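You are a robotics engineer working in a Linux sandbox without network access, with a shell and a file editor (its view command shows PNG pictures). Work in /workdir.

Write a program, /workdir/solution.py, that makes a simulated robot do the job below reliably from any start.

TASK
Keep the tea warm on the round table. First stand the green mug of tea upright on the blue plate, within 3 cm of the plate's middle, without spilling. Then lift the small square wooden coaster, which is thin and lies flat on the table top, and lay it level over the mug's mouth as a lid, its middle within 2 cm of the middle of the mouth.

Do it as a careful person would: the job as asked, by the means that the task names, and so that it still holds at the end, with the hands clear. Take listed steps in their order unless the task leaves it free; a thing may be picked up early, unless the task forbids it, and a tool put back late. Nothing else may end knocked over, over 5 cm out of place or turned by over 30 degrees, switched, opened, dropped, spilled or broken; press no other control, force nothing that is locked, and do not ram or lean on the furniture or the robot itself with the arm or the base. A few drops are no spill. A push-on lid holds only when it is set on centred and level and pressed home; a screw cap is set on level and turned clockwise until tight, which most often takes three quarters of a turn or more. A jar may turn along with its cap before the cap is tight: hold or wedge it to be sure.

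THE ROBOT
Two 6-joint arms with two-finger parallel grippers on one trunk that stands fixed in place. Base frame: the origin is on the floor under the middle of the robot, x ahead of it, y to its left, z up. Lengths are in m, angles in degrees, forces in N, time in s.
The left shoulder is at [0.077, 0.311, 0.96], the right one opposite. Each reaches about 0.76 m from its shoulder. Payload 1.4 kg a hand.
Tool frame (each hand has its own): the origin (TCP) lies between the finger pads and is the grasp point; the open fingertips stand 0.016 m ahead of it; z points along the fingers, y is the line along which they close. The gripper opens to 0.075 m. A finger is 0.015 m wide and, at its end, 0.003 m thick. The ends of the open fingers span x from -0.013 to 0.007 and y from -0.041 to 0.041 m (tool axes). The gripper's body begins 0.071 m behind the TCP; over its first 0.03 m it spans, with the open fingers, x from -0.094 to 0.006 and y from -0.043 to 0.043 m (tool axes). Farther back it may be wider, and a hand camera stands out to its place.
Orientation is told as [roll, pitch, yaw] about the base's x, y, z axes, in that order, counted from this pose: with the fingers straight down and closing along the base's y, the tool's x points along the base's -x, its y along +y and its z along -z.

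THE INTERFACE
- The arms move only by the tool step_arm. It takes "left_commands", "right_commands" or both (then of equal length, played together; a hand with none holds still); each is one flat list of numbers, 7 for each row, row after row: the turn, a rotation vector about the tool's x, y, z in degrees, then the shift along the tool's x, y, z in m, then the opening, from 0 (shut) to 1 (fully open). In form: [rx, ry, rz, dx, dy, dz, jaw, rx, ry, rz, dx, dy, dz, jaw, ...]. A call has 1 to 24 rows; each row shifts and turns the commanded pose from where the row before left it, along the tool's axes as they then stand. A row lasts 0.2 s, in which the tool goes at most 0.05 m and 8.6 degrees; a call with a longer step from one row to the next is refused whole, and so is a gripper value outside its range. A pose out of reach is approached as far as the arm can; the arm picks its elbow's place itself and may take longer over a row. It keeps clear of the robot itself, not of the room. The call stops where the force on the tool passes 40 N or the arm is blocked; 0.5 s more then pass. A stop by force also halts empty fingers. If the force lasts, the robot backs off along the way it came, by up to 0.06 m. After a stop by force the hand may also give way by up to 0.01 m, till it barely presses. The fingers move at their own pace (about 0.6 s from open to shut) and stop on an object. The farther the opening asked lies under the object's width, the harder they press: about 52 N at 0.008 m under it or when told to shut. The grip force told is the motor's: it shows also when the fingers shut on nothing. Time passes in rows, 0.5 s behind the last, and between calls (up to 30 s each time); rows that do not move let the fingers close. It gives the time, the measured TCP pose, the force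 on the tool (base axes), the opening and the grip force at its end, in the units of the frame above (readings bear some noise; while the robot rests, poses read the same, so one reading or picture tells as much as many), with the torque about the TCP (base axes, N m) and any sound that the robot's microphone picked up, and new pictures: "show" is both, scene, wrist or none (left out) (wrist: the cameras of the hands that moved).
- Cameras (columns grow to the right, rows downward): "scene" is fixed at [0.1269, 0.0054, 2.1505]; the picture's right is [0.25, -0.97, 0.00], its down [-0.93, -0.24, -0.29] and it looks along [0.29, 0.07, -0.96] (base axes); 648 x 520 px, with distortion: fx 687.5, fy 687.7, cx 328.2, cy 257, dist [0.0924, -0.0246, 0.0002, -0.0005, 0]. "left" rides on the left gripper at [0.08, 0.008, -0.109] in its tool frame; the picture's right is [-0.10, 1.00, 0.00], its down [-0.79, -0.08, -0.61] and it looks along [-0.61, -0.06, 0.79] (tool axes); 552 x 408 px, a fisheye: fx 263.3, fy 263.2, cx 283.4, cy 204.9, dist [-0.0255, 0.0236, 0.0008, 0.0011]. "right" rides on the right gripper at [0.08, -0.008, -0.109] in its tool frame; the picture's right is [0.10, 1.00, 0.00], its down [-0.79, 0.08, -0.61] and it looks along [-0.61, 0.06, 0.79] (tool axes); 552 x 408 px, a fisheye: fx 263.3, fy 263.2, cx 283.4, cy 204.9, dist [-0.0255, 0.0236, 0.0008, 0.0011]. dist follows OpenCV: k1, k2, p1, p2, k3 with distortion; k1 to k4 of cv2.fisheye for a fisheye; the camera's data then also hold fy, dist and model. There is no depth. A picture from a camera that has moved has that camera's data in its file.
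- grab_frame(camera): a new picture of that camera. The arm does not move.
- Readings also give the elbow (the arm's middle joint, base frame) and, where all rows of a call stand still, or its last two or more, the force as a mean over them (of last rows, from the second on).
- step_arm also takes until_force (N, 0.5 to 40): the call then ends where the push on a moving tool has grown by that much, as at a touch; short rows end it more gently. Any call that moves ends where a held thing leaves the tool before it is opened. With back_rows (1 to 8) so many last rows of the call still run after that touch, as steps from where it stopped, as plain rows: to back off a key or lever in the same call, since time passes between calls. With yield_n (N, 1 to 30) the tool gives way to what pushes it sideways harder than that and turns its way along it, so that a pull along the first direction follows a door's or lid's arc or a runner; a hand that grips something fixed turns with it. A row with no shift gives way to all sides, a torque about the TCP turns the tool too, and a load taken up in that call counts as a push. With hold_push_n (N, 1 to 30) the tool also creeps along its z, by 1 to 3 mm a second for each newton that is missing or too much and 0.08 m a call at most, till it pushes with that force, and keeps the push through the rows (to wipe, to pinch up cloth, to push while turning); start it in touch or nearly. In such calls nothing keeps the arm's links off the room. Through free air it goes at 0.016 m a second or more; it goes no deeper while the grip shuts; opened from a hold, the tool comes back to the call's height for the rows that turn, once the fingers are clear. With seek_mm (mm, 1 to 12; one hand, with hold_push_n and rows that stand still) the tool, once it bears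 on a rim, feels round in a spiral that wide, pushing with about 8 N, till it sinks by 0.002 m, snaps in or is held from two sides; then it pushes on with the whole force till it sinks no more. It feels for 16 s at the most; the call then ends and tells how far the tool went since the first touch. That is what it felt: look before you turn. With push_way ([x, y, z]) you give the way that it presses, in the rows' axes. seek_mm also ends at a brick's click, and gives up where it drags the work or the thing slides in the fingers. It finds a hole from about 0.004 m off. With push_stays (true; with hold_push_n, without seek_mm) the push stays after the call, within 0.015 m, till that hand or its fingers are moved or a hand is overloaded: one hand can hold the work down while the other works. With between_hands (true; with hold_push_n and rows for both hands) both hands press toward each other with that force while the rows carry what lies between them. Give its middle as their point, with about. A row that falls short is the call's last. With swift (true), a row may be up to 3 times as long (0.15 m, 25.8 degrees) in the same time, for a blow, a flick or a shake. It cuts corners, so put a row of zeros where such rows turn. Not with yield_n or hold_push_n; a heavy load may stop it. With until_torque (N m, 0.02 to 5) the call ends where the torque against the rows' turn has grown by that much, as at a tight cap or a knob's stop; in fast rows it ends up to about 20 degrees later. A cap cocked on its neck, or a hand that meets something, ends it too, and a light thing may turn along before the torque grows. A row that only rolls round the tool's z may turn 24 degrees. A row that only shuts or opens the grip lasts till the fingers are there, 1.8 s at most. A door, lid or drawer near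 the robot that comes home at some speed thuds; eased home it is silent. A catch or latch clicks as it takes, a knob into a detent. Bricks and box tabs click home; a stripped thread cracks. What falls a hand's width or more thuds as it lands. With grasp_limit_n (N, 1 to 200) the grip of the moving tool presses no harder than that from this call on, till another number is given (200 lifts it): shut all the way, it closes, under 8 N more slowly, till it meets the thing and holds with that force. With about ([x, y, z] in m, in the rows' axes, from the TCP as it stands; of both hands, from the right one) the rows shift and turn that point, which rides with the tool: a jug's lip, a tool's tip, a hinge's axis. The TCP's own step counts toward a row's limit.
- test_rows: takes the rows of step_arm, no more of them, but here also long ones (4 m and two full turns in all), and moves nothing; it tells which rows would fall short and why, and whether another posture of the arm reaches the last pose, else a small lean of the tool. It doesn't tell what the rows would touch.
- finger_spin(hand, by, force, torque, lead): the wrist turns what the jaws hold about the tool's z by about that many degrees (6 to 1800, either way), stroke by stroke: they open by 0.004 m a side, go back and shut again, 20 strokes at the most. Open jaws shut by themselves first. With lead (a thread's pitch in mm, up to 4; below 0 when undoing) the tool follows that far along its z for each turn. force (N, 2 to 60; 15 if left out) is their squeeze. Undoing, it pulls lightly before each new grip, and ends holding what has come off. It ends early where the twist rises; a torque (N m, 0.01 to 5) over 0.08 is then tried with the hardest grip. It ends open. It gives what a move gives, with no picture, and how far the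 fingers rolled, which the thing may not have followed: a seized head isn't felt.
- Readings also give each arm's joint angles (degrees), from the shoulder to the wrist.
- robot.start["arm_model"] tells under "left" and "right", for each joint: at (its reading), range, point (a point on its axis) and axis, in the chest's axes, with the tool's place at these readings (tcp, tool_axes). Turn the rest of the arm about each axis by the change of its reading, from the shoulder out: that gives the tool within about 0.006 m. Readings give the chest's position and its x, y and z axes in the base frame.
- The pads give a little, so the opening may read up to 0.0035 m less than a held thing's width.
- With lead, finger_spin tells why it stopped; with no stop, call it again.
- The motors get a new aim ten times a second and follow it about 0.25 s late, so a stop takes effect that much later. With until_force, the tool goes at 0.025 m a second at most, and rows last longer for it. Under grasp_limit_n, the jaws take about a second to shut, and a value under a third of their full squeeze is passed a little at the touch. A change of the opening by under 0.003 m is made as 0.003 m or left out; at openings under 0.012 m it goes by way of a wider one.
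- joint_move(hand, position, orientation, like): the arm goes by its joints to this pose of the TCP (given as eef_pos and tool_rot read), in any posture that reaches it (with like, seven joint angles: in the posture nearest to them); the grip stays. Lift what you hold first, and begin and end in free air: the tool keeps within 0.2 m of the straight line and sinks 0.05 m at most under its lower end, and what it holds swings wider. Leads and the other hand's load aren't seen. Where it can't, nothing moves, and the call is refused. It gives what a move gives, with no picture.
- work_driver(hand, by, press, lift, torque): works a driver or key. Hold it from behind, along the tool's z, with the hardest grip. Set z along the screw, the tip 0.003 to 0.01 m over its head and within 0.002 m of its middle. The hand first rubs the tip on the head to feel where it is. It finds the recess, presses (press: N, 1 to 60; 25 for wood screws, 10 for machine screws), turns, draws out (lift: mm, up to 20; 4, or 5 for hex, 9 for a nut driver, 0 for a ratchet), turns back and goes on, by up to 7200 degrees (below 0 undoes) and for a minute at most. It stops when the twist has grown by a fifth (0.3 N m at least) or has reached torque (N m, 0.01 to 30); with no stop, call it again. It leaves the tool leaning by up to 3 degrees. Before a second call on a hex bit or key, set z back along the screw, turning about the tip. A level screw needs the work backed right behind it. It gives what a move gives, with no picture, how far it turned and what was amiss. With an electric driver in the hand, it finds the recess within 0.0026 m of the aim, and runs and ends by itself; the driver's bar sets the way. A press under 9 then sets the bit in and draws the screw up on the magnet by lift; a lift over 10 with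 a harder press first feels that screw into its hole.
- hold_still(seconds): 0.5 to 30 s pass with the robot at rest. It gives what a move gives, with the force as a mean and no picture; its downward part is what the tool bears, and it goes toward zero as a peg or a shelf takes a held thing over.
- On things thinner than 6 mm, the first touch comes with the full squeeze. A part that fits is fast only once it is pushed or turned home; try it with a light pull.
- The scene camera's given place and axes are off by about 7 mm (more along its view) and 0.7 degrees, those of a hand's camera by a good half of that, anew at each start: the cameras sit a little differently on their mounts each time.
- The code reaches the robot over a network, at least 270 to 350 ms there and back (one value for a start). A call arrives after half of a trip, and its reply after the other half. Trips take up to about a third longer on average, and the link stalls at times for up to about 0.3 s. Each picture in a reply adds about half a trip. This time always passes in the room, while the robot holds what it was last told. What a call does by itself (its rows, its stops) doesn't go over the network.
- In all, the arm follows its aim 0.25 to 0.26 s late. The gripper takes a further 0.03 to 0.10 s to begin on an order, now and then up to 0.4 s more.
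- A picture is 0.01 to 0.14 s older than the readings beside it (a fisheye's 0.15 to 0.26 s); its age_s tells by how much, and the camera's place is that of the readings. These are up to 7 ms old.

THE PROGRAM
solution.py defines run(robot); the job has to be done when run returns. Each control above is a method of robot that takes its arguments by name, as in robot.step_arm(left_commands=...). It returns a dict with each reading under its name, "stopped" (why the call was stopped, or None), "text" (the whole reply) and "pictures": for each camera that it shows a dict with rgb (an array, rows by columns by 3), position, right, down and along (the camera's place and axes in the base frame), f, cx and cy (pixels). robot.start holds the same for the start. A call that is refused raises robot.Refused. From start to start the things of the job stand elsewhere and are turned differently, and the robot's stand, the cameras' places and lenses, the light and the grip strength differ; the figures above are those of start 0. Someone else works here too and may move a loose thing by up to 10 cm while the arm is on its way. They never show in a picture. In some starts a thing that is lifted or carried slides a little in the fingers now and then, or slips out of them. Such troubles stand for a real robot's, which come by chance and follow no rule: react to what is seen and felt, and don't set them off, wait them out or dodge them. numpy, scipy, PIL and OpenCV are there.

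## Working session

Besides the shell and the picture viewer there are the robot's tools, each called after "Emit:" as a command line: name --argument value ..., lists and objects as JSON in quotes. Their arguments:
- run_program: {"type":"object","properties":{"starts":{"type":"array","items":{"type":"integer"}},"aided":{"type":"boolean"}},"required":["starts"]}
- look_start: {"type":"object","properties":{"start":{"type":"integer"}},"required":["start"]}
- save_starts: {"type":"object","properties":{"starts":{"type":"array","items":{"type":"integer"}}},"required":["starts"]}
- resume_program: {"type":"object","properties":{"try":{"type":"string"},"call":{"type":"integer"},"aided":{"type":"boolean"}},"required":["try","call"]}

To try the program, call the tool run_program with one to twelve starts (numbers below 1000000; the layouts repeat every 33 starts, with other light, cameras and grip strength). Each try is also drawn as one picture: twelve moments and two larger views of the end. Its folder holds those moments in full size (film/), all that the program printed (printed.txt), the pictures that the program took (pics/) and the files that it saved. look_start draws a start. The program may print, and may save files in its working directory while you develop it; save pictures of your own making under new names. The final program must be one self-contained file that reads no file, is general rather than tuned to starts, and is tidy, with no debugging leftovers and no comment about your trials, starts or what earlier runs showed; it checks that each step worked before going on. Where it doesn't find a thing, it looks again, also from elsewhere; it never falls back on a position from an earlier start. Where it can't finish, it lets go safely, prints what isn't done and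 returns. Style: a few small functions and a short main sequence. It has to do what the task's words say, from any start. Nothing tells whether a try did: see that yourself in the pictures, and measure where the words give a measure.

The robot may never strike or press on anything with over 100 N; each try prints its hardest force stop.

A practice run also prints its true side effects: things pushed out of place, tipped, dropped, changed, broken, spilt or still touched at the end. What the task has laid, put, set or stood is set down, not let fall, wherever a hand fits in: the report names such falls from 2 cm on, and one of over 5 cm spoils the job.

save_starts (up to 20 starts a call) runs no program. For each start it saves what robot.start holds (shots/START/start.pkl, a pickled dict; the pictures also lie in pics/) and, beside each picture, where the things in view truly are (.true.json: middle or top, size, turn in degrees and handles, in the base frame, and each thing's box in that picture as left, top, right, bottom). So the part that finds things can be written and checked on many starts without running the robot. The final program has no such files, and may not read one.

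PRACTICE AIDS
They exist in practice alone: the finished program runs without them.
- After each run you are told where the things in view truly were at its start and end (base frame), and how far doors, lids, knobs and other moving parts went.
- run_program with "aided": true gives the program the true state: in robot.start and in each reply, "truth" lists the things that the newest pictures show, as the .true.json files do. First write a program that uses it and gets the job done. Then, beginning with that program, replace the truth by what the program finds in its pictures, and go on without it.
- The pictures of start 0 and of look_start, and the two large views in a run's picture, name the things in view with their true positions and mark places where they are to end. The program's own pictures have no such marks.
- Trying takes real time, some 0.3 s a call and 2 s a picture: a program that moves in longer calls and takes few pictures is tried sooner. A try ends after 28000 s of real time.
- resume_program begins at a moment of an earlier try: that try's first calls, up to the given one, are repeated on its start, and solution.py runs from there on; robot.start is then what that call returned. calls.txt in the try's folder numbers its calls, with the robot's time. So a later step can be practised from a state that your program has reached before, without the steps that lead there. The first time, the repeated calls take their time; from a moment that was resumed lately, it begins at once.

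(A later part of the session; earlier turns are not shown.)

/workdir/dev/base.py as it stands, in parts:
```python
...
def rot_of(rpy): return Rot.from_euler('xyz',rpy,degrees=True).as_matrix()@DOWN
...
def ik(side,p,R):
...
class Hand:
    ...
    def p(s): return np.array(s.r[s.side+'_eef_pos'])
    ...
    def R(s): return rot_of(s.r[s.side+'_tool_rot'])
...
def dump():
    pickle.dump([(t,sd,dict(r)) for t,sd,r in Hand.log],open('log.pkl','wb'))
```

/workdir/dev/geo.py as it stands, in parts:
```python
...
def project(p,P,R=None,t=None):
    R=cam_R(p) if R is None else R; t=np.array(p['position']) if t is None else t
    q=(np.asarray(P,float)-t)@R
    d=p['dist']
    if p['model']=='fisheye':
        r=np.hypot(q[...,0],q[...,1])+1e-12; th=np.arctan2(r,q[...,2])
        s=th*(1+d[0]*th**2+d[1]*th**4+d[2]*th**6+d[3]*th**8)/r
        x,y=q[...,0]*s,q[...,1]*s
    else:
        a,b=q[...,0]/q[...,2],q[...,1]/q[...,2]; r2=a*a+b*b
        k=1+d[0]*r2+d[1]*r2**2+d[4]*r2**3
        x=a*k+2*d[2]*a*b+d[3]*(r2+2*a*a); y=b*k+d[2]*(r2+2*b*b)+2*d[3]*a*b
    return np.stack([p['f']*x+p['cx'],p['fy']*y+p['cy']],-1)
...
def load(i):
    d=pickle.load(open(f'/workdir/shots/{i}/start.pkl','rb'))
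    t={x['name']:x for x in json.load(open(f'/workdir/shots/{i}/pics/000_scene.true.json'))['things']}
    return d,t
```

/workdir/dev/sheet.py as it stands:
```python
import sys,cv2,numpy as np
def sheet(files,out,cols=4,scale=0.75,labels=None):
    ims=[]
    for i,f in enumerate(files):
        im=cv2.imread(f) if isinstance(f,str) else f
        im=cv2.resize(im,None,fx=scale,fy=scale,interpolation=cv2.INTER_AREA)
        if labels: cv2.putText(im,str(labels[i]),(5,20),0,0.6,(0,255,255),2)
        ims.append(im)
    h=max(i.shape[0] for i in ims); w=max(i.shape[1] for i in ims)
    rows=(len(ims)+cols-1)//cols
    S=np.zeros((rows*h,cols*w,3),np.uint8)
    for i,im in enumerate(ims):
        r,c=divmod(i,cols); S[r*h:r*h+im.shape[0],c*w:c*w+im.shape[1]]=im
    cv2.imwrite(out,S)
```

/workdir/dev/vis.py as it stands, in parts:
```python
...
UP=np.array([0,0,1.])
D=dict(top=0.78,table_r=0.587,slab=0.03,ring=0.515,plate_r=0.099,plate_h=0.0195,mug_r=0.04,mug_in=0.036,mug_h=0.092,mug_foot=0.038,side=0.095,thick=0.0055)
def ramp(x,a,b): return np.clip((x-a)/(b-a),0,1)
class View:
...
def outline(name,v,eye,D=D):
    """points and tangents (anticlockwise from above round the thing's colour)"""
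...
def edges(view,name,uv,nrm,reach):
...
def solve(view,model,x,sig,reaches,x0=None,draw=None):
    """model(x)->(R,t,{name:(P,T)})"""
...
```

View /workdir/dev/a.png

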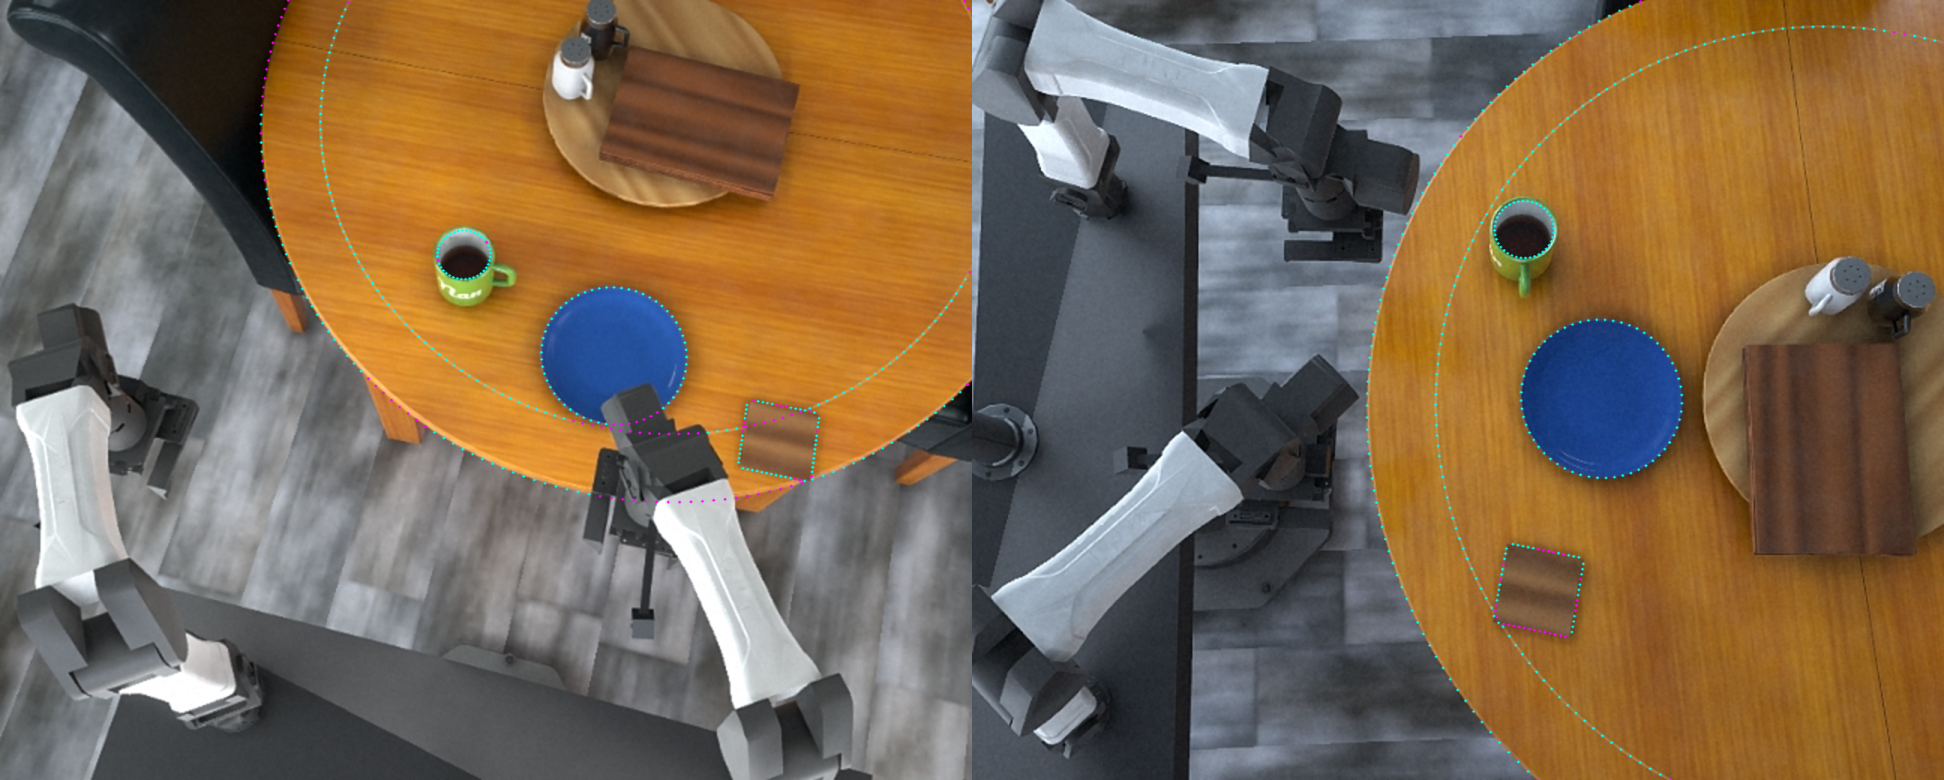

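```bash
cd /workdir; sed -i 's/table_r=0.587/table_r=0.589/; s/ring=0.515/ring=0.502/; s/plate_r=0.099,/plate_r=0.0997,/' dev/vis.py
cat > dev/t6.py <<'E'
import sys,pickle,re; sys.path.insert(0,'dev')
from geo import load; from vis import *; from sheet import *
from base import ik,rot_of,fk
np.set_printoptions(precision=1,suppress=True,linewidth=200)
tab=pickle.load(open('dev/tab.pkl','rb'))
def analyse(run,ims=None,quiet=False):
    st=int(re.search(r'start(\d+)',run).group(1))%33; d,T=load(st); res=[]
    C=np.round((tab[st]-[0.011,0.027])/0.05)*0.05+[0.0108,0.027]
    last={'left':np.zeros(6),'right':np.zeros(6)}
    for tag,side,r in pickle.load(open(run+'/log.pkl','rb')):
        if r.get('pictures') and 'truth' in r: T.update({x['name']:x for x in r['truth']})
        if side not in (r.get('pictures') or {}): continue
        v=View(r['pictures'][side]); p=np.array(r[side+'_eef_pos']); Rt=rot_of(r[side+'_tool_rot'])
        pl=T['waffle plate']['top']; m=T['green mug']; a=np.radians(m['yaw']); mg=np.array(m['centre'])-0.018*np.array([np.cos(a),np.sin(a),0]); mg[2]-=0.826; co=T['wooden coaster']
        def model(x):
            dR=Rot.from_rotvec(x[:3]).as_matrix(); R=dR@v.R; tt=p+x[3:6]+dR@(v.t-p)
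            O={'table':outline('table',C,tt),'plate':outline('plate',pl,tt),'mouth':outline('mouth',mg,tt),'mug':outline('mug',mg,tt),
               'coaster':outline('coaster',[*co['centre'][:2],np.radians(co['yaw'])+x[6]],tt),'ring':outline('ring',C,tt)}
            return R,tt,{k:O[k] for k in use}
        best=None
        for x in (np.r_[last[side],0],np.zeros(7)):
            sig=[.06]*3+[.012]*3+[0.005]
            use=['table','plate','mug','coaster']; x,_,_=solve(v,model,x,sig,[40,30,20,12],np.zeros(7))
            use=['table','plate','mug','mouth','coaster','ring']; dr=[]; x,info,sd=solve(v,model,x,sig,[12,8,5,3,3],np.zeros(7),dr)
            sc=sum(info.values())-info['rms']
            if best is None or sc>best[0]: best=(sc,x,info,sd,dr)
        sc,x,info,sd,dr=best; last[side]=x[:6]
        if ims is not None: ims.append(dr[0][::-1,::-1].copy())
        q=ik(side,p,Rt)[0]; q1=ik(side,p+x[3:6],Rot.from_rotvec(x[:3]).as_matrix()@Rt)[0]
        res.append((tag,side,r,x,sd,info))
        if not quiet: print('%-8s'%tag,side[0],'rot',np.degrees(x[:3]),'pos',x[3:6]*1000,'sd',sd[3:6]*1000,'dq',q1-q,list(info.values()))
    return res
if __name__=='__main__':
    ims=[]
    for run in sys.argv[1:]: analyse(run,ims)
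    pickle.dump(ims,open('dev/ims.pkl','wb'))
E
python3 dev/t6.py runs/003_start2 runs/004_start2 | sed 's/  */ /g'; python3 -c "
import sys,pickle; sys.path.insert(0,'dev')
from sheet import *
ims=pickle.load(open('dev/ims.pkl','rb')); sheet([ims[i] for i in (1,3,7,11,22,23)],'dev/a.png',3,0.6)"
```

```text
park r rot [ 0.3 2.6 -0.8] pos [ 2. 10.2 0.7] sd [1.6 1.9 1.5] dq [ 2.7 2.4 -2.3 2.3 1.3 3.3] [128, 43, 37, 32, 36, 59, 0.48]
view1 l rot [ 1.1 4.1 -0.6] pos [ 0.1 1.3 -9.8] sd [0.6 0.5 0.7] dq [ 0. 3.2 -4.3 5.3 0.2 -1. ] [141, 46, 25, 36, 38, 68, 0.43]
view2 l rot [ 1.1 3.2 -0.6] pos [ 2. 6.2 -5.8] sd [0.5 0.4 0.4] dq [-0.6 2.9 -5.1 5.7 -0.2 -1.5] [130, 32, 26, 32, 22, 44, 0.49]
view3 l rot [ 1.2 3.9 -0.9] pos [ 1.9 6.5 -8.3] sd [0.5 0.4 0.3] dq [-0.7 3.2 -5.9 6.8 -0.6 -1.8] [108, 29, 24, 34, 21, 37, 0.49]
down l rot [ 1.1 3.3 -0.2] pos [ 4.7 5.5 -9.5] sd [0.4 0.4 0.2] dq [-0.5 3.3 -5.7 5.8 0.1 -1.2] [76, 26, 35, 17, 0, 39, 0.53]
grip l rot [ 1.1 3.3 -0.4] pos [ 4.9 2.6 -10.5] sd [0.4 0.4 0.2] dq [-0.2 3.5 -5.8 5.7 0.2 -1.1] [76, 23, 32, 17, 2, 38, 0.54]
lift l rot [ 1.1 3.4 -0.6] pos [ 2.9 2. -12.2] sd [0.4 0.4 0.3] dq [-0.1 3.6 -5.2 5.1 0.2 -1.2] [79, 31, 23, 11, 16, 50, 0.52]
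carry l rot [ 3.1 2.9 -1. ] pos [ 8.7 8.9 -12.7] sd [0.5 0.5 0.3] dq [-1.1 4.7 -7.7 7. -0.5 -2.6] [52, 21, 36, 11, 2, 13, 0.64]
open l rot [ 2.9 3.4 -1.5] pos [ 10.6 7.7 -14.1] sd [0.6 0.7 0.2] dq [-1.3 5.2 -9.2 8.6 -1.5 -2.6] [35, 15, 46, 14, 0, 4, 0.64]
up l rot [ 2.9 2.8 -1. ] pos [ 9.2 7.8 -18.1] sd [0.6 0.7 0.5] dq [-1. 6.2 -9.4 7.2 -0.7 -2.4] [107, 11, 20, 40, 19, 33, 0.56]
cview r rot [-0.3 1.8 -1.2] pos [-1.7 -8.9 1. ] sd [0.4 0.5 0.6] dq [-0.8 2.5 -5.6 4.9 0.3 0.3] [95, 27, 32, 24, 46, 43, 0.63]
cview2 r rot [-0.6 2.4 -0.9] pos [ 1.2 -3.7 -1.7] sd [0.3 0.4 0.4] dq [-0.3 3.6 -7.2 6.1 0.5 0.4] [74, 25, 17, 1, 40, 35, 0.65]
touch r rot [-0.6 2.4 -0.8] pos [ 1.9 -3.3 -3.4] sd [0.3 0.4 0.4] dq [-0.3 3.8 -7.3 5.9 0.5 0.4] [80, 25, 15, 0, 33, 34, 0.69]
drag r rot [-0.6 2.3 -0.7] pos [ 2.3 -5.3 -4.7] sd [0.3 0.4 0.3] dq [-0.5 4.1 -7.7 5.9 0.2 0.1] [52, 25, 20, 0, 33, 39, 0.62]
drag r rot [-0.8 2.4 -0.9] pos [ 4. -5.1 -6.7] sd [0.4 0.3 0.3] dq [-0.6 3.3 -5.4 4.6 0.3 0.3] [73, 29, 21, 1, 32, 38, 0.66]
up r rot [-0.9 2.3 -0.9] pos [ 2.4 -5. -13.2] sd [0.3 0.3 0.4] dq [-0.5 3.5 -3.9 2.9 0.4 0.2] [107, 41, 31, 40, 49, 43, 0.63]
cview r rot [-0.2 3. -0.7] pos [-5.7 8.2 -4.4] sd [0.4 0.4 0.6] dq [ 1. 4. -7.5 6.5 0.6 1.6] [95, 39, 19, 5, 49, 44, 0.6]
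dn3 r rot [-0.5 2.3 -0.9] pos [ 1.1 -2.2 -5. ] sd [0.4 0.4 0.6] dq [-0.1 5. -9. 6.5 0.6 0.6] [91, 35, 7, 0, 46, 41, 0.6]
up3 r rot [-0.5 2.2 -1. ] pos [ 0.7 -2.1 -5.7] sd [0.5 0.4 0.7] dq [ -0.1 5.7 -10.3 6.8 0.6 0.7] [97, 36, 14, 0, 45, 37, 0.59]
y3 r rot [-0.5 2.2 -1. ] pos [ 1.4 -3.2 -5.8] sd [0.5 0.4 0.6] dq [ -0.2 6.9 -12.7 8.1 0.5 0.6] [94, 36, 17, 0, 43, 40, 0.54]
-y3 r rot [-0.5 1.9 -0.8] pos [ 1.5 1.5 -4.1] sd [0.5 0.4 0.7] dq [ 0.3 6.8 -12.8 8. 0.7 0.8] [93, 36, 15, 0, 37, 34, 0.58]
cview2 r rot [-0.6 2.5 -0.6] pos [ 1. -0.3 -5.5] sd [0.3 0.4 0.4] dq [ 0.1 3.9 -7.1 5.6 0.6 0.5] [93, 31, 0, 0, 40, 34, 0.69]
press r rot [-0.5 2.8 -0.6] pos [ 0.9 -1.3 -3.3] sd [0.4 0.5 0.4] dq [-0.1 3.5 -7.1 6.4 0.4 0.4] [62, 26, 0, 0, 7, 34, 0.42]
drag r rot [-0.7 1.8 -1. ] pos [ 4.8 -3. -4.2] sd [0.6 0.9 0.3] dq [-0.2 1.9 -3.4 3.4 0.8 0.4] [72, 35, 9, 13, 20, 35, 0.65]
up r rot [-1.2 3.3 -0.7] pos [ -2.2 -5.2 -15.5] sd [0.6 0.4 0.5] dq [-0.4 3.3 -2.4 2.6 0.5 0.1] [79, 60, 37, 3, 47, 51, 0.66]
pview l rot [-1.9 1. 2.4] pos [1.4 3.7 2.9] sd [4.1 7.1 3.9] dq [ 0.3 -0.6 -0.3 2.1 2.7 3.2] [24, 0, 0, 0, 6, 23, 0.81]
pview2 l rot [6.4 0.5 0.9] pos [ -0.4 2.9 -22. ] sd [9.4 2.5 0.5] dq [ 0.2 1.5 -0.9 2.5 1.1 -3.7] [74, 0, 0, 0, 32, 33, 0.77]
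pview3 l rot [-0.5 8.9 -0.8] pos [ 0.6 -0.8 -14.4] sd [ 9.7 10.7 0.8] dq [-0.4 -4.7 3.3 14.8 -2.2 12.8] [58, 0, 0, 0, 11, 4, 0.68]
in l rot [-1.4 10.5 1.3] pos [ 3.6 2.6 -21.4] sd [10.5 10.7 0.7] dq [-0.4 -3.9 1.8 17.3 -0.4 15.1] [62, 0, 0, 0, 14, 3, 0.58]
grip l rot [ 0.1 8.8 -0.6] pos [ 11.3 1.7 -21.9] sd [ 5.2 10.5 0.7] dq [-1.4 -2.5 0.6 14.5 -2.8 11. ] [65, 0, 0, 0, 11, 15, 0.6]
lift l rot [1.9 6.9 2. ] pos [ 0.8 3.1 -11.4] sd [11.9 11.1 1.7] dq [ 0.2 -3.9 2.3 12.2 1.5 7.7] [56, 0, 0, 0, 2, 32, 0.45]
over l rot [-1.2 5.5 -2. ] pos [ -0.6 -14.3 -22.3] sd [8.8 6.8 0.9] dq [ 0.2 2.5 -5.6 9.5 -2.4 7. ] [38, 0, 0, 0, 16, 30, 0.75]
over l rot [2.2 7.1 2.9] pos [ 1.2 4.2 -10.4] sd [11.8 11.1 1.8] dq [ 0.4 -4.4 2.6 13.1 2.6 8.3] [58, 0, 0, 0, 1, 49, 0.47]
```

View /workdir/dev/a.png

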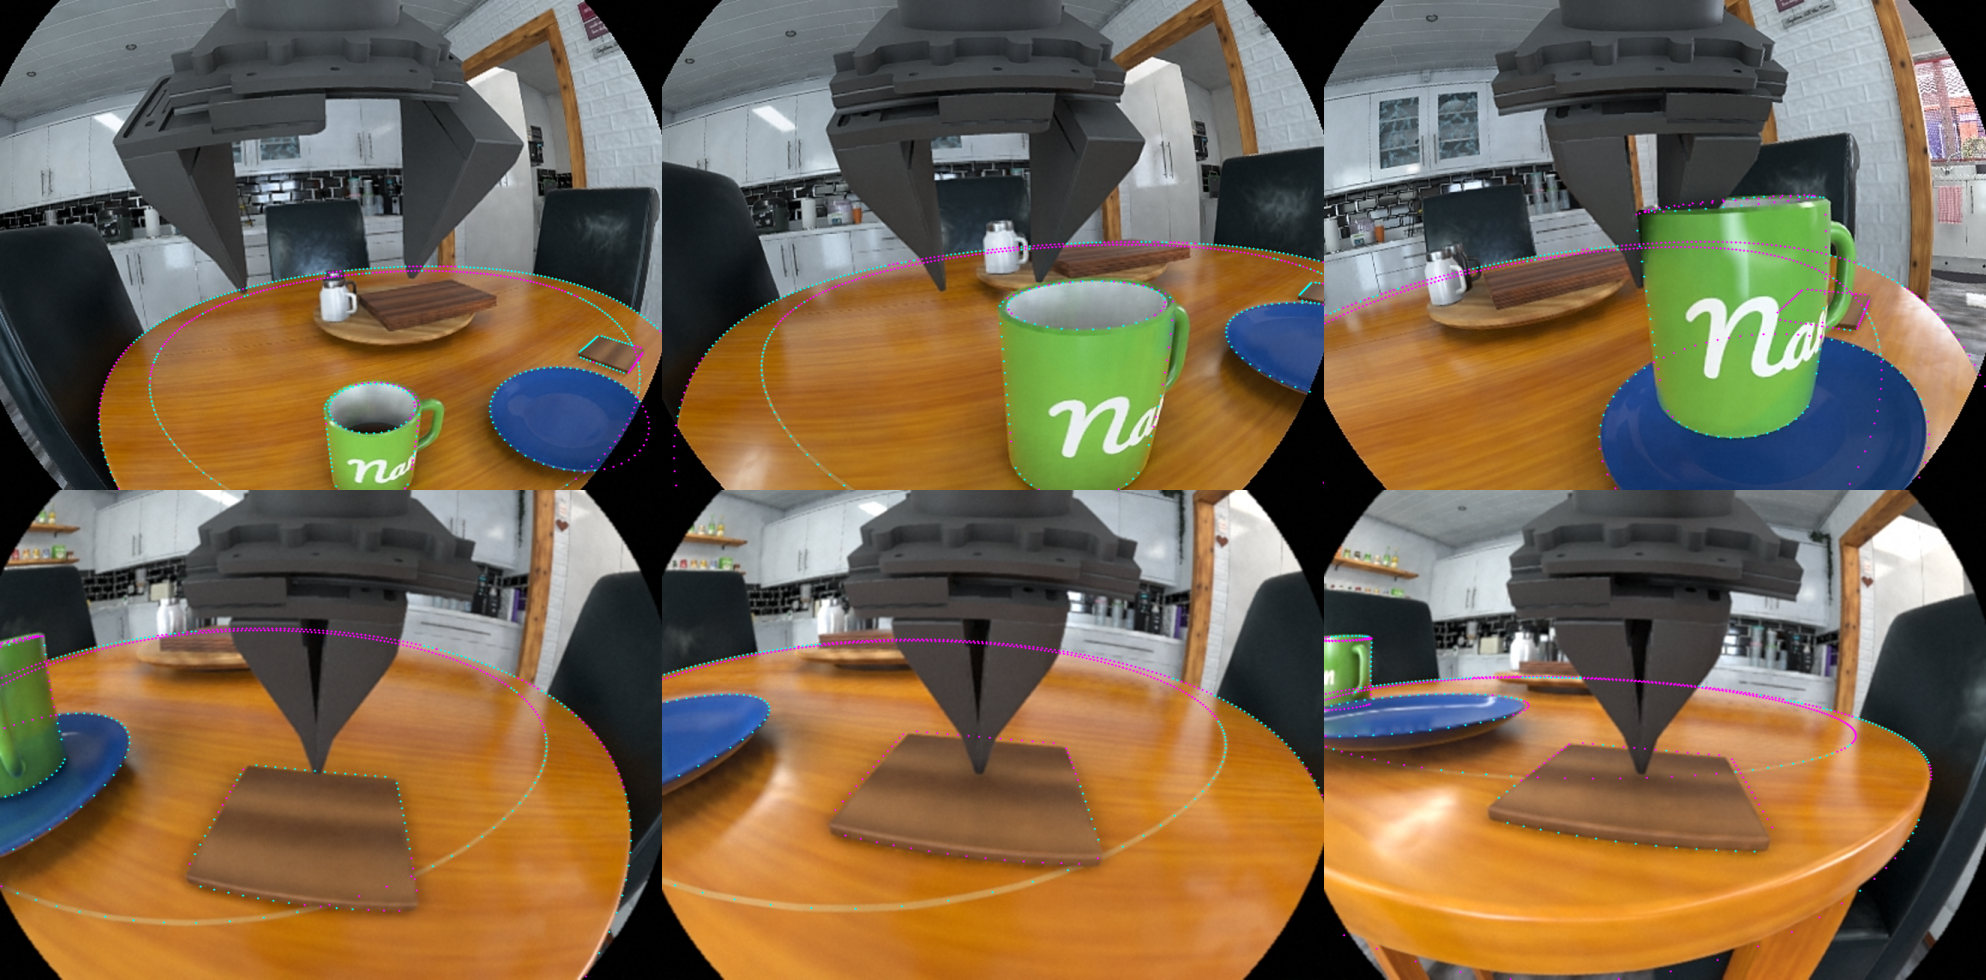

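```bash
cd /workdir; cat > dev/t7.py <<'E'
import sys,pickle; sys.path.insert(0,'dev')
from geo import load; from vis import *; from sheet import *
from base import rot_of
ims=[]
L=pickle.load(open('runs/003_start2/log.pkl','rb')); L2=pickle.load(open('runs/004_start2/log.pkl','rb'))
rs=[('right',L[0][2]),('left',L[1][2]),('left',[r for t,s,r in L2 if t=='pview'][0]),('right',load(0)[0])]
for side,r in rs:
    v=View(r['pictures'][side]); p=np.array(r[side+'_eef_pos']); R=rot_of(r[side+'_tool_rot']); o=r[side+'_opening']/2
    print(side,(R.T@(v.t-p)).round(4),o)
    im=cv2.resize(np.clip(255*(v.pic['rgb'][...,::-1]/255.)**0.6,0,255).astype(np.uint8),None,fx=3,fy=3,interpolation=cv2.INTER_CUBIC)
    for sg in (1,-1):
        for x,z in [(0.006,0.016),(-0.009,0.016),(0.006,0),(0.006,-0.02),(0.006,-0.04),(0.006,-0.06)]:
            u=v.px(p+R@[x,sg*o,z]); cv2.circle(im,tuple((u*3+1).astype(int).tolist()),2,(0,0,255) if x>0 else (0,255,0),-1)
    ims.append(im[450:1020,330:1380])
sheet(ims,'dev/a.png',2,0.9)
E
python3 dev/t7.py
```

```text
right [ 0.0807 -0.0088 -0.1086] 0.0375
left [ 0.0799  0.0082 -0.1088] 0.0375
left [ 0.0796  0.0078 -0.1089] 0.0225
right [ 0.0795 -0.0079 -0.1086] 0.0375
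```

View /workdir/dev/a.png

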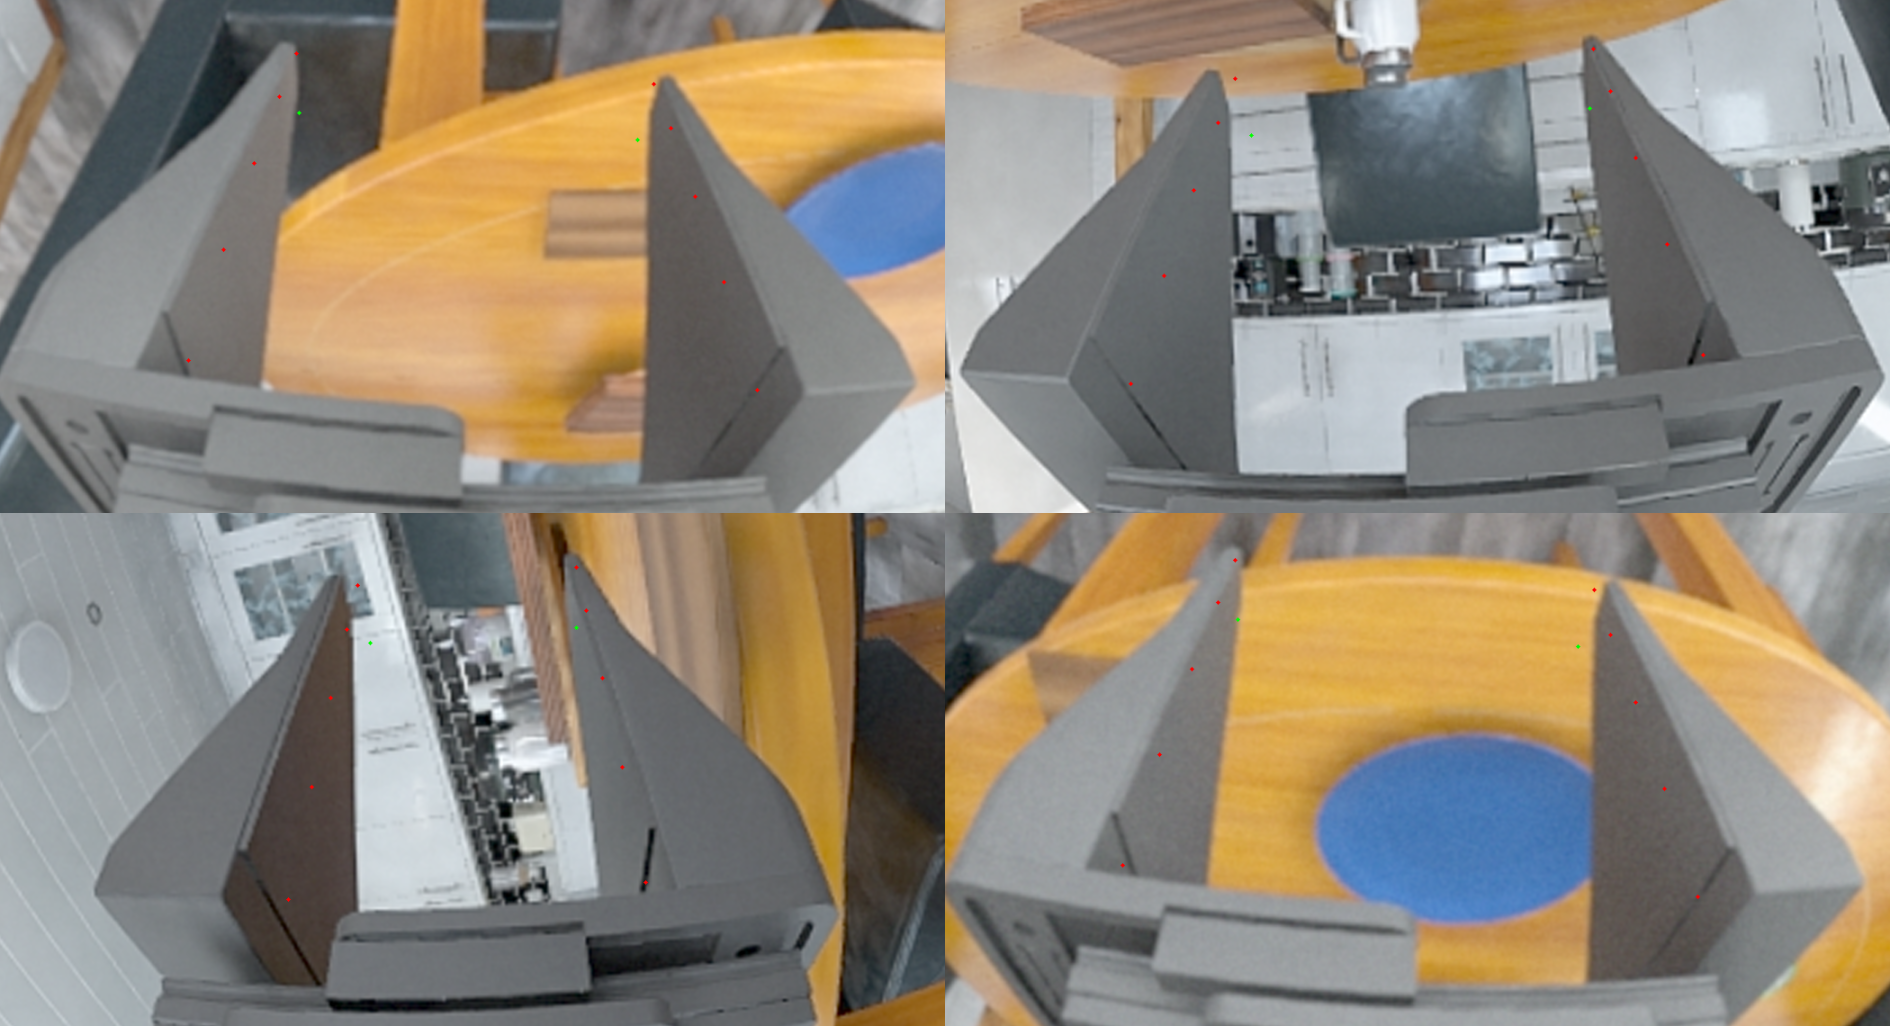

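```bash
cd /workdir; mkdir -p src; cat > src/a_head.py <<'E'
"""Stand the mug of tea on the plate, then lay the coaster on it as a lid.

Both things are wider than the gripper opens. The mug is pinched by its wall, above the tea.
The coaster is slid part way over the table's edge and pinched by its faces.
The arm's readings are only rough, so every approach is steered by fitting the outlines of
the things to the pictures. A pose is a pair (position, rotation matrix); units are m and rad.
"""
import cv2
import numpy as np
from scipy.spatial.transform import Rotation

UP = np.array([0.0, 0.0, 1.0])
DEG = np.pi / 180

TABLE_TOP, TABLE_RADIUS, TABLE_SLAB, INLAY_RADIUS, TRAY_RADIUS = 0.78, 0.589, 0.03, 0.502, 0.21
PLATE_RADIUS, PLATE_RIM, PLATE_FLOOR = 0.0997, 0.0195, 0.006
MUG_RADIUS, MUG_FOOT, MOUTH_RADIUS, MUG_HEIGHT, MUG_WEIGHT = 0.04, 0.038, 0.036, 0.092, 3.6
COASTER_HALF, COASTER_THICK = 0.0475, 0.0055


class Setback(Exception):
    """A step did not work out; the hands withdraw and the job goes on from a new look."""


def turn(vector):
    return Rotation.from_rotvec(vector).as_matrix()


def turn_between(before, after):
    return Rotation.from_matrix(after @ before.T).as_rotvec()


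def level(angle):
    """Horizontal unit vectors at these compass angles."""
    return np.stack([np.cos(angle), np.sin(angle), np.zeros_like(angle)], -1)


def bearing(vector):
    return np.arctan2(vector[..., 1], vector[..., 0])


def span(vector):
    """Horizontal length."""
    return np.hypot(vector[..., 0], vector[..., 1])


def ramp(value, zero, one):
    return np.clip((value - zero) / (one - zero), 0, 1)


def compose(outer, inner):
    return outer[0] + outer[1] @ inner[0], outer[1] @ inner[1]


def inverse(pose):
    return -pose[1].T @ pose[0], pose[1].T


def shifted(pose, shift):
    return pose[0] + shift, pose[1]


E
cat > src/b_vision.py <<'E'
# ---------------------------------------------------------------- seeing

class View:
    """A picture with its lens, its camera's pose, and how well each pixel's colour suits each thing."""

    def __init__(self, picture):
        self.lens = picture
        u, _, v = np.linalg.svd(np.array([picture['right'], picture['down'], picture['along']], float).T)
        self.pose = np.array(picture['position'], float), u @ v
        self.rgb = cv2.GaussianBlur(np.float32(picture['rgb']), (0, 0), 0.6)
        self.clear = cv2.erode(np.float32(self.rgb.sum(-1) > 12), np.ones((3, 3)), borderValue=0)
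        r, g, b = self.rgb.transpose(2, 0, 1) / (self.rgb.sum(-1) + 30)
        yellow = self.rgb[..., 1] - self.rgb[..., 2]
        yellow = yellow / max(np.percentile(yellow, 93), 20)
        self.colour = {
            'table': ramp(r - b, 0.04, 0.16),
            'plate': ramp(b - np.maximum(r, g), 0.04, 0.14),
            'mug': ramp(g - np.maximum(r, b), -0.02, 0.05) * ramp(g - b, 0.03, 0.09),
            'coaster': ramp(r - g, 0.02, 0.06) * ramp(g - b, 0, 0.04) * ramp(yellow + 3 * (g - b), 1.45, 0.85),
            'fingers': ramp(r - b, 0.16, 0.06) * ramp(self.rgb.max(-1), 150, 110)}

    def pixels(self, points):
        lens, d = self.lens, self.lens['dist']
        x, y, z = np.moveaxis((points - self.pose[0]) @ self.pose[1], -1, 0)
        if lens['model'] == 'fisheye':
            r = np.hypot(x, y) + 1e-12
            angle = np.arctan2(r, z)
            scale = angle * np.polyval([*d[3::-1], 1], angle ** 2) / r
            x, y = x * scale, y * scale
        else:
            x, y = x / z, y / z
            r2 = np.minimum(x * x + y * y, 1.5)
            scale = np.polyval([d[4], d[1], d[0], 1], r2)
            x, y = (x * scale + 2 * d[2] * x * y + d[3] * (r2 + 2 * x * x),
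                    y * scale + 2 * d[3] * x * y + d[2] * (r2 + 2 * y * y))
        return np.stack([lens['f'] * x + lens['cx'], lens['fy'] * y + lens['cy']], -1)

    def blank(self, corners):
        """Leave out the part of the picture that a convex body covers."""
        between = corners[:, None, None] + np.linspace(0, 1, 5)[:, None] * (corners - corners[:, None])[:, :, None]
        hull = cv2.convexHull(np.int32(self.pixels(between.reshape(-1, 3))))
        cv2.fillConvexPoly(self.clear, hull, 0)
        cv2.polylines(self.clear, [hull], True, 0, 7)


def sample(image, pixels):
    return cv2.remap(image, np.float32(pixels), None, cv2.INTER_LINEAR)


def circle(radius, count):
    return radius * level(np.arange(count) * 2 * np.pi / count)


def hoop(radius, height, count):
    """Points round a circle and the steps from one to the next, anticlockwise."""
    points = circle(radius, count)
    return points + UP * height, np.cross(UP, points) * 2 * np.pi / count


def silhouette(foot, head, eye, cuts=1):
    """Outline of the convex body between two level polygons, as seen from eye."""
    side = np.roll(foot, -1, 0) - foot
    facing = np.einsum('ij,ij->i', np.cross(side, head - foot), eye - foot) > 0
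    points, steps = [], []
    for corners, face_seen in ((head, eye[2] > head[0, 2]), (foot, eye[2] < foot[0, 2])):
        step = (np.roll(corners, -1, 0) - corners) / cuts
        sense = np.where(facing != (corners is head), 1, -1)[:, None]
        for k in range(cuts):
            points.append((corners + step * (k + 0.5))[facing != face_seen])
            steps.append((step * sense)[facing != face_seen])
    for i in np.flatnonzero(facing != np.roll(facing, 1)):
        count = int(np.linalg.norm(head[i] - foot[i]) / 0.005) + 1
        step = (head[i] - foot[i]) / count
        points.append(foot[i] + step * (np.arange(count)[:, None] + 0.5))
        steps.append(np.tile(-step if facing[i] else step, (count, 1)))
    return np.vstack(points), np.vstack(steps)


def outlines(name, eye):
    """The lines of a thing that show from eye, in its own frame: (kind, points, steps)."""
    if name == 'table':
        rim = circle(TABLE_RADIUS, 480)
        return [('edge', *silhouette(rim - UP * TABLE_SLAB, rim - UP * 0.001, eye)),
                ('stripe', *hoop(INLAY_RADIUS, 0, 480))]
    if name == 'plate':
        return [('edge', *hoop(PLATE_RADIUS, PLATE_RIM, 100))] if eye[2] > PLATE_RIM + 0.015 else []
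    if name == 'mug':
        mouth, steps = hoop(MOUTH_RADIUS, MUG_HEIGHT, 48)
        body = silhouette(circle(MUG_FOOT, 64) + UP * 0.002, circle(MUG_RADIUS, 64) + UP * (MUG_HEIGHT - 0.001), eye)
        return [('edge', mouth, -steps)] * int(eye[2] > MUG_HEIGHT + 0.02) + [('edge', *body)] * int(eye[2] < 0.5)
    if name == 'coaster':
        square = COASTER_HALF * np.array([[1, 1, 0], [-1, 1, 0], [-1, -1, 0], [1, -1, 0]])
        return [('edge', *silhouette(square, square + UP * COASTER_THICK, eye, 20))]
    return [('edge', *finger_outline(sign)) for sign in (1, -1)]


def nearest_edges(view, name, kind, pixels, normals, reach):
    """For each outline point: how far along its normal the picture has that line, and how surely."""
    offsets = np.arange(-reach - 3, reach + 3.1, 0.5)
    track = pixels[:, None] + normals[:, None] * offsets[:, None]
    rgb, own, clear = (sample(image, track) for image in (view.rgb, view.colour[name], view.clear))

    def at(values, k):
        return values[:, 6 + k:len(offsets) - 6 + k]

    if kind == 'stripe':
        pale = rgb[..., 1] + rgb[..., 2]
        score = 1.5 * (at(pale, 0) - np.maximum(at(pale, -6), at(pale, 6))) * at(own, -6) * at(own, 6)
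    else:
        score = np.linalg.norm(at(rgb, -2) - at(rgb, 2), axis=-1) * (at(own, -4) - at(own, 4))
    score = np.maximum(score, 0) * (at(clear, -5) * at(clear, 5) > 0.9)
    offsets = offsets[6:-6]
    best = np.argmax(score * np.exp(-0.5 * (offsets / reach) ** 2), axis=1)
    inner = np.clip(best, 1, len(offsets) - 2)
    a, b, c = (score[np.arange(len(best)), inner + k] for k in (-1, 0, 1))
    found = offsets[inner] + 0.25 * np.clip((c - a) / np.maximum(2 * b - a - c, 1e-6), -2, 2)
    return found, ramp(b, 6, 20) * (best == inner)


def match(view, name, pose, reach):
    """Outline points of a thing, their pull on the picture (px per m), misses (px), weights and shares."""
    rows = [np.zeros((0, 9))]
    for kind, points, steps in outlines(name, pose[1].T @ (view.pose[0] - pose[0])):
        points, steps = pose[0] + points @ pose[1].T, steps @ pose[1].T
        pixels = view.pixels(points)
        along = (view.pixels(points + steps * 0.01) - pixels) * 100
        length = np.linalg.norm(along, axis=1) + 1e-9
        normals = along[:, ::-1] * [-1, 1] / length[:, None]
        pull = ((view.pixels(points + 1e-5 * np.eye(3)[:, None]) - pixels) * normals).sum(-1).T / 1e-5
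        miss, sure = nearest_edges(view, name, kind, pixels, normals, reach)
        share = np.minimum(length / 4, 1) * (np.linalg.norm(points - view.pose[0], axis=1) > 0.04)
        rows.append(np.column_stack([points, pull, miss, sure * share, share]))
    rows = np.vstack(rows)
    return rows[:, :3], rows[:, 3:6], rows[:, 6], rows[:, 7], rows[:, 8]


def nudged(pose, change, pivot):
    spin = turn(change[3:])
    return pivot + change[:3] + spin @ (pose[0] - pivot), spin @ pose[1]


def fit(view, poses, doubts, reaches, pivot=None):
    """Move things and camera (which turns about pivot) until the outlines lie on the picture's edges.

    doubts holds, for 'camera' and each thing to be used, how far its six coordinates may be off.
    Returns the things' new poses and, for each, how many outline points agree and what share that is.
    """
    names = [name for name in doubts if name != 'camera']
    poses = {name: poses[name] for name in names}
    doubt = np.concatenate([doubts[name] for name in ['camera'] + names])
    pivot = view.pose[0] if pivot is None else pivot
    moved = np.zeros(len(doubt))
    for reach in reaches:
        matches = [match(view, name, poses[name], reach) for name in names]
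        blocks = []
        for i, (name, (points, pull, *_)) in enumerate(zip(names, matches), 1):
            block = np.zeros((len(points), len(doubt)))
            block[:, :6] = -np.hstack([pull, np.cross(points - pivot, pull)])
            block[:, 6 * i:6 * i + 6] = np.hstack([pull, np.cross(points - poses[name][0], pull)])
            blocks.append(block * doubt)
        slope = np.vstack(blocks)
        miss, weight = (np.concatenate([m[k] for m in matches]) for k in (2, 3))
        step, blur = np.zeros(len(doubt)), max(reach / 4, 1)
        for scale in np.geomspace(reach, blur, 6):
            trust = weight / (1 + ((miss - slope @ step) / scale) ** 2) ** 2 / (2 * blur) ** 2
            step = np.linalg.solve((slope.T * trust) @ slope + np.eye(len(doubt)), slope.T @ (trust * miss) - moved)
        moved += step
        change = (step * doubt).reshape(-1, 6)
        view.pose, pivot = nudged(view.pose, change[0], pivot), pivot + change[0, :3]
        poses = {name: nudged(poses[name], c, poses[name][0]) for name, c in zip(names, change[1:])}
    support = {}
    for name, block, (_, _, miss, weight, share) in zip(names, blocks, matches):
        agree = weight[abs(miss - block @ step) < 1.5].sum()
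        support[name] = agree, agree / max(share.sum(), 1)
    return poses, support


def doubt(across=0.0, up=0.0, tilt=0.0, twist=0.0):
    return np.array([across, across, up, tilt * DEG, tilt * DEG, twist * DEG])


def search(view, name, height, allowed):
    """The pose, standing at this height, where the picture looks most like the thing."""
    cell = 0.0025
    places = np.dstack([*np.mgrid[0.15:1.4:cell, -0.75:0.75:cell], np.full((500, 600), height)])
    size, lift, band = {'table': (TABLE_RADIUS, 0, 0.02), 'plate': (PLATE_RADIUS, PLATE_RIM, 0.015),
                        'mug': (MOUTH_RADIUS, MUG_HEIGHT, -0.006), 'coaster': (COASTER_HALF, COASTER_THICK, 0.012)}[name]
    pixels = view.pixels(places + UP * lift)
    image = sample(view.colour[name] - 0.5, pixels)
    half = int((size + 0.04) / cell)
    grid = np.moveaxis(np.mgrid[-half:half + 1, -half:half + 1], 0, -1) * cell
    best = -np.inf, None
    for yaw in np.arange(0, 90, 6 if name == 'coaster' else 90) * DEG:
        spin = turn(UP * yaw)
        outside = ((abs(grid @ spin[:2, :2]).max(-1) if name == 'coaster' else span(grid)) - size) / band
        inner, outer = (outside > -1) & (outside <= 0), (outside > 0) & (outside < 1)
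        score = cv2.filter2D(image, -1, inner / inner.sum() - outer / outer.sum(), borderType=cv2.BORDER_CONSTANT)
        score[~allowed(places)] = -1
        if score.max() > best[0]:
            best = score.max(), (places[np.unravel_index(score.argmax(), score.shape)], spin)
    return best[1]


E
cat > dev/t8.py <<'E'
import sys,time,pickle; sys.path.insert(0,'dev')
from geo import load
exec(open('src/a_head.py').read()+open('src/b_vision.py').read())
np.set_printoptions(precision=1,suppress=True,linewidth=200)
tab=pickle.load(open('dev/tab.pkl','rb'))
for i in range(33):
    d,T=load(i); v=View(d['pictures']['scene']); t0=time.time()
    P={'table':search(v,'table',TABLE_TOP,lambda p:p[...,0]>0.75)}
    P,S=fit(v,P,{'camera':doubt(0,0.01,0,0),'table':doubt(0.02)},[12,8,5,3])
    for n in ('plate','mug','coaster'):
        P[n]=search(v,n,TABLE_TOP,lambda p:(span(p-P['table'][0])<TABLE_RADIUS)&(span(p-P['table'][0])>TRAY_RADIUS))
    P,S=fit(v,P,{'camera':doubt(0,0.01,0,0),'table':doubt(0.02),'plate':doubt(0.01),'mug':doubt(0.01),'coaster':doubt(0.01,0,0,5)},[6,4,3,3])
    tr={'table':tab[i],'plate':T['waffle plate']['top'][:2],'mug':np.array(T['green mug']['centre'][:2])+[0,0.018],'coaster':T['wooden coaster']['centre'][:2]}
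    e={n:(P[n][0][:2]-tr[n])*1000 for n in P}
    print(i,e['plate'],*[e[n]-e['plate'] for n in ('table','mug','coaster')],'yaw %.1f'%((np.degrees(bearing(P['coaster'][1][:,0]))-T['wooden coaster']['yaw']+45)%90-45),' '.join('%d/%.2f'%s for s in S.values()),'%.1fs'%(time.time()-t0))
E
python3 dev/t8.py | sed 's/  */ /g'
```

```text
0 [4. 2.1] [-2.1 1.9] [-2.5 -0.8] [ 1.9 -0.7] yaw -0.5 231/0.32 63/0.86 23/0.86 44/0.94 0.4s
1 [12.4 -5.2] [0. 0.5] [-1.6 -0.5] [0.3 0.4] yaw 0.3 268/0.31 91/1.00 39/0.96 45/0.87 0.4s
2 [ 6.2 -9.5] [-1.5 -1.9] [-0.4 -1.3] [-0.7 -0.1] yaw -0.6 292/0.34 88/1.00 29/0.97 46/0.80 0.4s
3 [ -2.1 -12.8] [-0.2 -1. ] [-0. 0.1] [ 0.6 -1.3] yaw -1.0 284/0.30 97/1.00 38/0.98 53/0.86 0.4s
4 [11.2 -1.1] [ 0.5 -1.7] [0.6 0.2] [-0. -1.] yaw -0.3 297/0.31 100/1.00 44/0.98 51/0.77 0.4s
5 [26.4 9.3] [ 1.2 -2.7] [-0.6 -1.4] [-1.2 -0.3] yaw 0.1 282/0.30 93/1.00 37/0.99 54/0.90 0.4s
6 [ 9.4 -30.6] [ 0.4 -2.5] [-1.9 -0.5] [ 0.6 -0.9] yaw -0.7 337/0.36 77/1.00 20/0.71 44/0.90 0.4s
7 [-12.1 7.9] [0.6 4.5] [-1. 1.1] [2.6 0.6] yaw 0.6 304/0.34 91/1.00 34/0.94 51/0.97 0.4s
8 [ 5.8 -17.4] [ 1.8 -5.5] [1.7 0.1] [-1.3 -0.8] yaw -0.3 213/0.22 100/1.00 42/0.96 51/0.84 0.4s
9 [ 0.1 16.4] [-0.4 1.1] [-1.4 -2. ] [-0.2 0.5] yaw -0.0 317/0.39 75/1.00 24/0.90 41/0.86 0.4s
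10 [-7.1 -4. ] [0.1 2.3] [-1.7 -0.7] [0.9 0.3] yaw -0.0 247/0.26 96/1.00 37/0.88 38/0.71 0.4s
11 [-4.4 6.2] [-1. 1.3] [ 0.2 -0.7] [-0.9 0.2] yaw 0.6 284/0.40 72/0.91 27/0.97 45/0.98 0.4s
12 [ 3. 12.4] [-0. 2.8] [-2.2 -0.6] [1.1 0.3] yaw 1.0 260/0.28 93/1.00 40/0.94 36/0.70 0.4s
13 [-12. -8.4] [-0.3 -1.1] [ 0.1 -0.2] [-0.1 -0.8] yaw 0.4 287/0.32 90/1.00 30/0.94 46/0.80 0.4s
14 [-16.1 2.4] [ 1. -6.3] [5.4 1. ] [-3.8 -1.3] yaw 0.1 268/0.28 100/1.00 39/0.98 38/0.60 0.4s
15 [10.9 -2.6] [0.8 0.6] [-1.1 -0.6] [ 0.6 -0.2] yaw 0.2 249/0.27 87/1.00 36/0.90 30/0.61 0.4s
16 [-5.5 -1.6] [ 0.3 -1.3] [ 0.9 -0.1] [-0.5 -0.4] yaw -0.3 299/0.31 87/1.00 35/1.00 41/0.76 0.4s
17 [-11.7 -3.1] [-1.7 -1.3] [ 0.6 -1.1] [-1.9 0.4] yaw -0.4 234/0.30 75/1.00 25/0.91 42/0.90 0.4s
18 [15.8 18.2] [-0.1 -0.8] [ 0.2 -1.5] [-0.9 0.6] yaw -0.3 275/0.29 88/1.00 32/0.96 45/0.81 0.4s
19 [ 4.6 -2.6] [ 0.3 -0.7] [-0.7 -0.5] [-1. -0.3] yaw -0.5 334/0.36 82/1.00 26/0.85 43/0.89 0.4s
20 [ -5.8 -14.9] [-1.5 1.1] [-3.4 0.6] [ 1. -2.] yaw -0.2 270/0.35 65/1.00 14/0.61 34/0.85 0.4s
21 [-4.2 9.5] [-0.4 -1.1] [ 1.8 -0.2] [-3.2 0.8] yaw -1.0 296/0.31 96/1.00 42/1.00 36/0.70 0.4s
22 [ 7.6 -6.7] [-0.3 -1. ] [-0.5 -1.2] [-1.2 0.6] yaw -0.5 337/0.37 83/1.00 30/1.00 37/0.70 0.4s
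23 [10.9 3. ] [ 0.9 -0.4] [-0.3 0.3] [-0.8 0.7] yaw -0.7 245/0.26 100/1.00 44/0.96 49/0.82 0.4s
24 [-1.4 5.3] [-0.4 -4.6] [ 3.8 -1.1] [-1.8 -0.9] yaw -0.8 268/0.29 86/1.00 28/0.94 37/0.65 0.4s
25 [ 9.2 -10.7] [-0.1 -1.6] [ 0.2 -1.9] [-0. 0.1] yaw -1.0 259/0.27 87/1.00 34/0.89 42/0.83 0.4s
26 [-3. 29.2] [-1.5 1.9] [-0.3 -1.6] [-1.1 2. ] yaw -0.2 263/0.34 76/1.00 26/0.97 46/0.94 0.4s
27 [ 11. -12.6] [-0.7 -1. ] [-0.9 -0.6] [-0.7 -1. ] yaw -0.6 175/0.24 66/0.92 20/0.76 42/0.93 0.4s
28 [ 3.6 -4. ] [ 0.6 -5.6] [ 2.1 -1.6] [-2.3 0. ] yaw -0.7 280/0.32 73/1.00 27/0.84 36/0.87 0.4s
29 [16.2 10.3] [-0.6 4.9] [-4.7 -1.4] [2. 0.7] yaw 0.1 254/0.27 87/1.00 35/0.96 38/0.77 0.4s
30 [ 0.6 -7.4] [0.2 0.8] [-0.9 0.5] [0.8 0.3] yaw -0.4 291/0.31 91/1.00 39/0.96 40/0.82 0.4s
31 [-1.1 -8.2] [ 1.1 -1.1] [-0.6 -0.9] [0.4 0. ] yaw 0.1 286/0.32 89/1.00 40/0.96 31/0.64 0.4s
32 [4.9 9.3] [-0.9 2.5] [-2. -1.9] [0.6 1.3] yaw -0.1 252/0.34 64/1.00 21/0.88 35/0.88 0.4s
```

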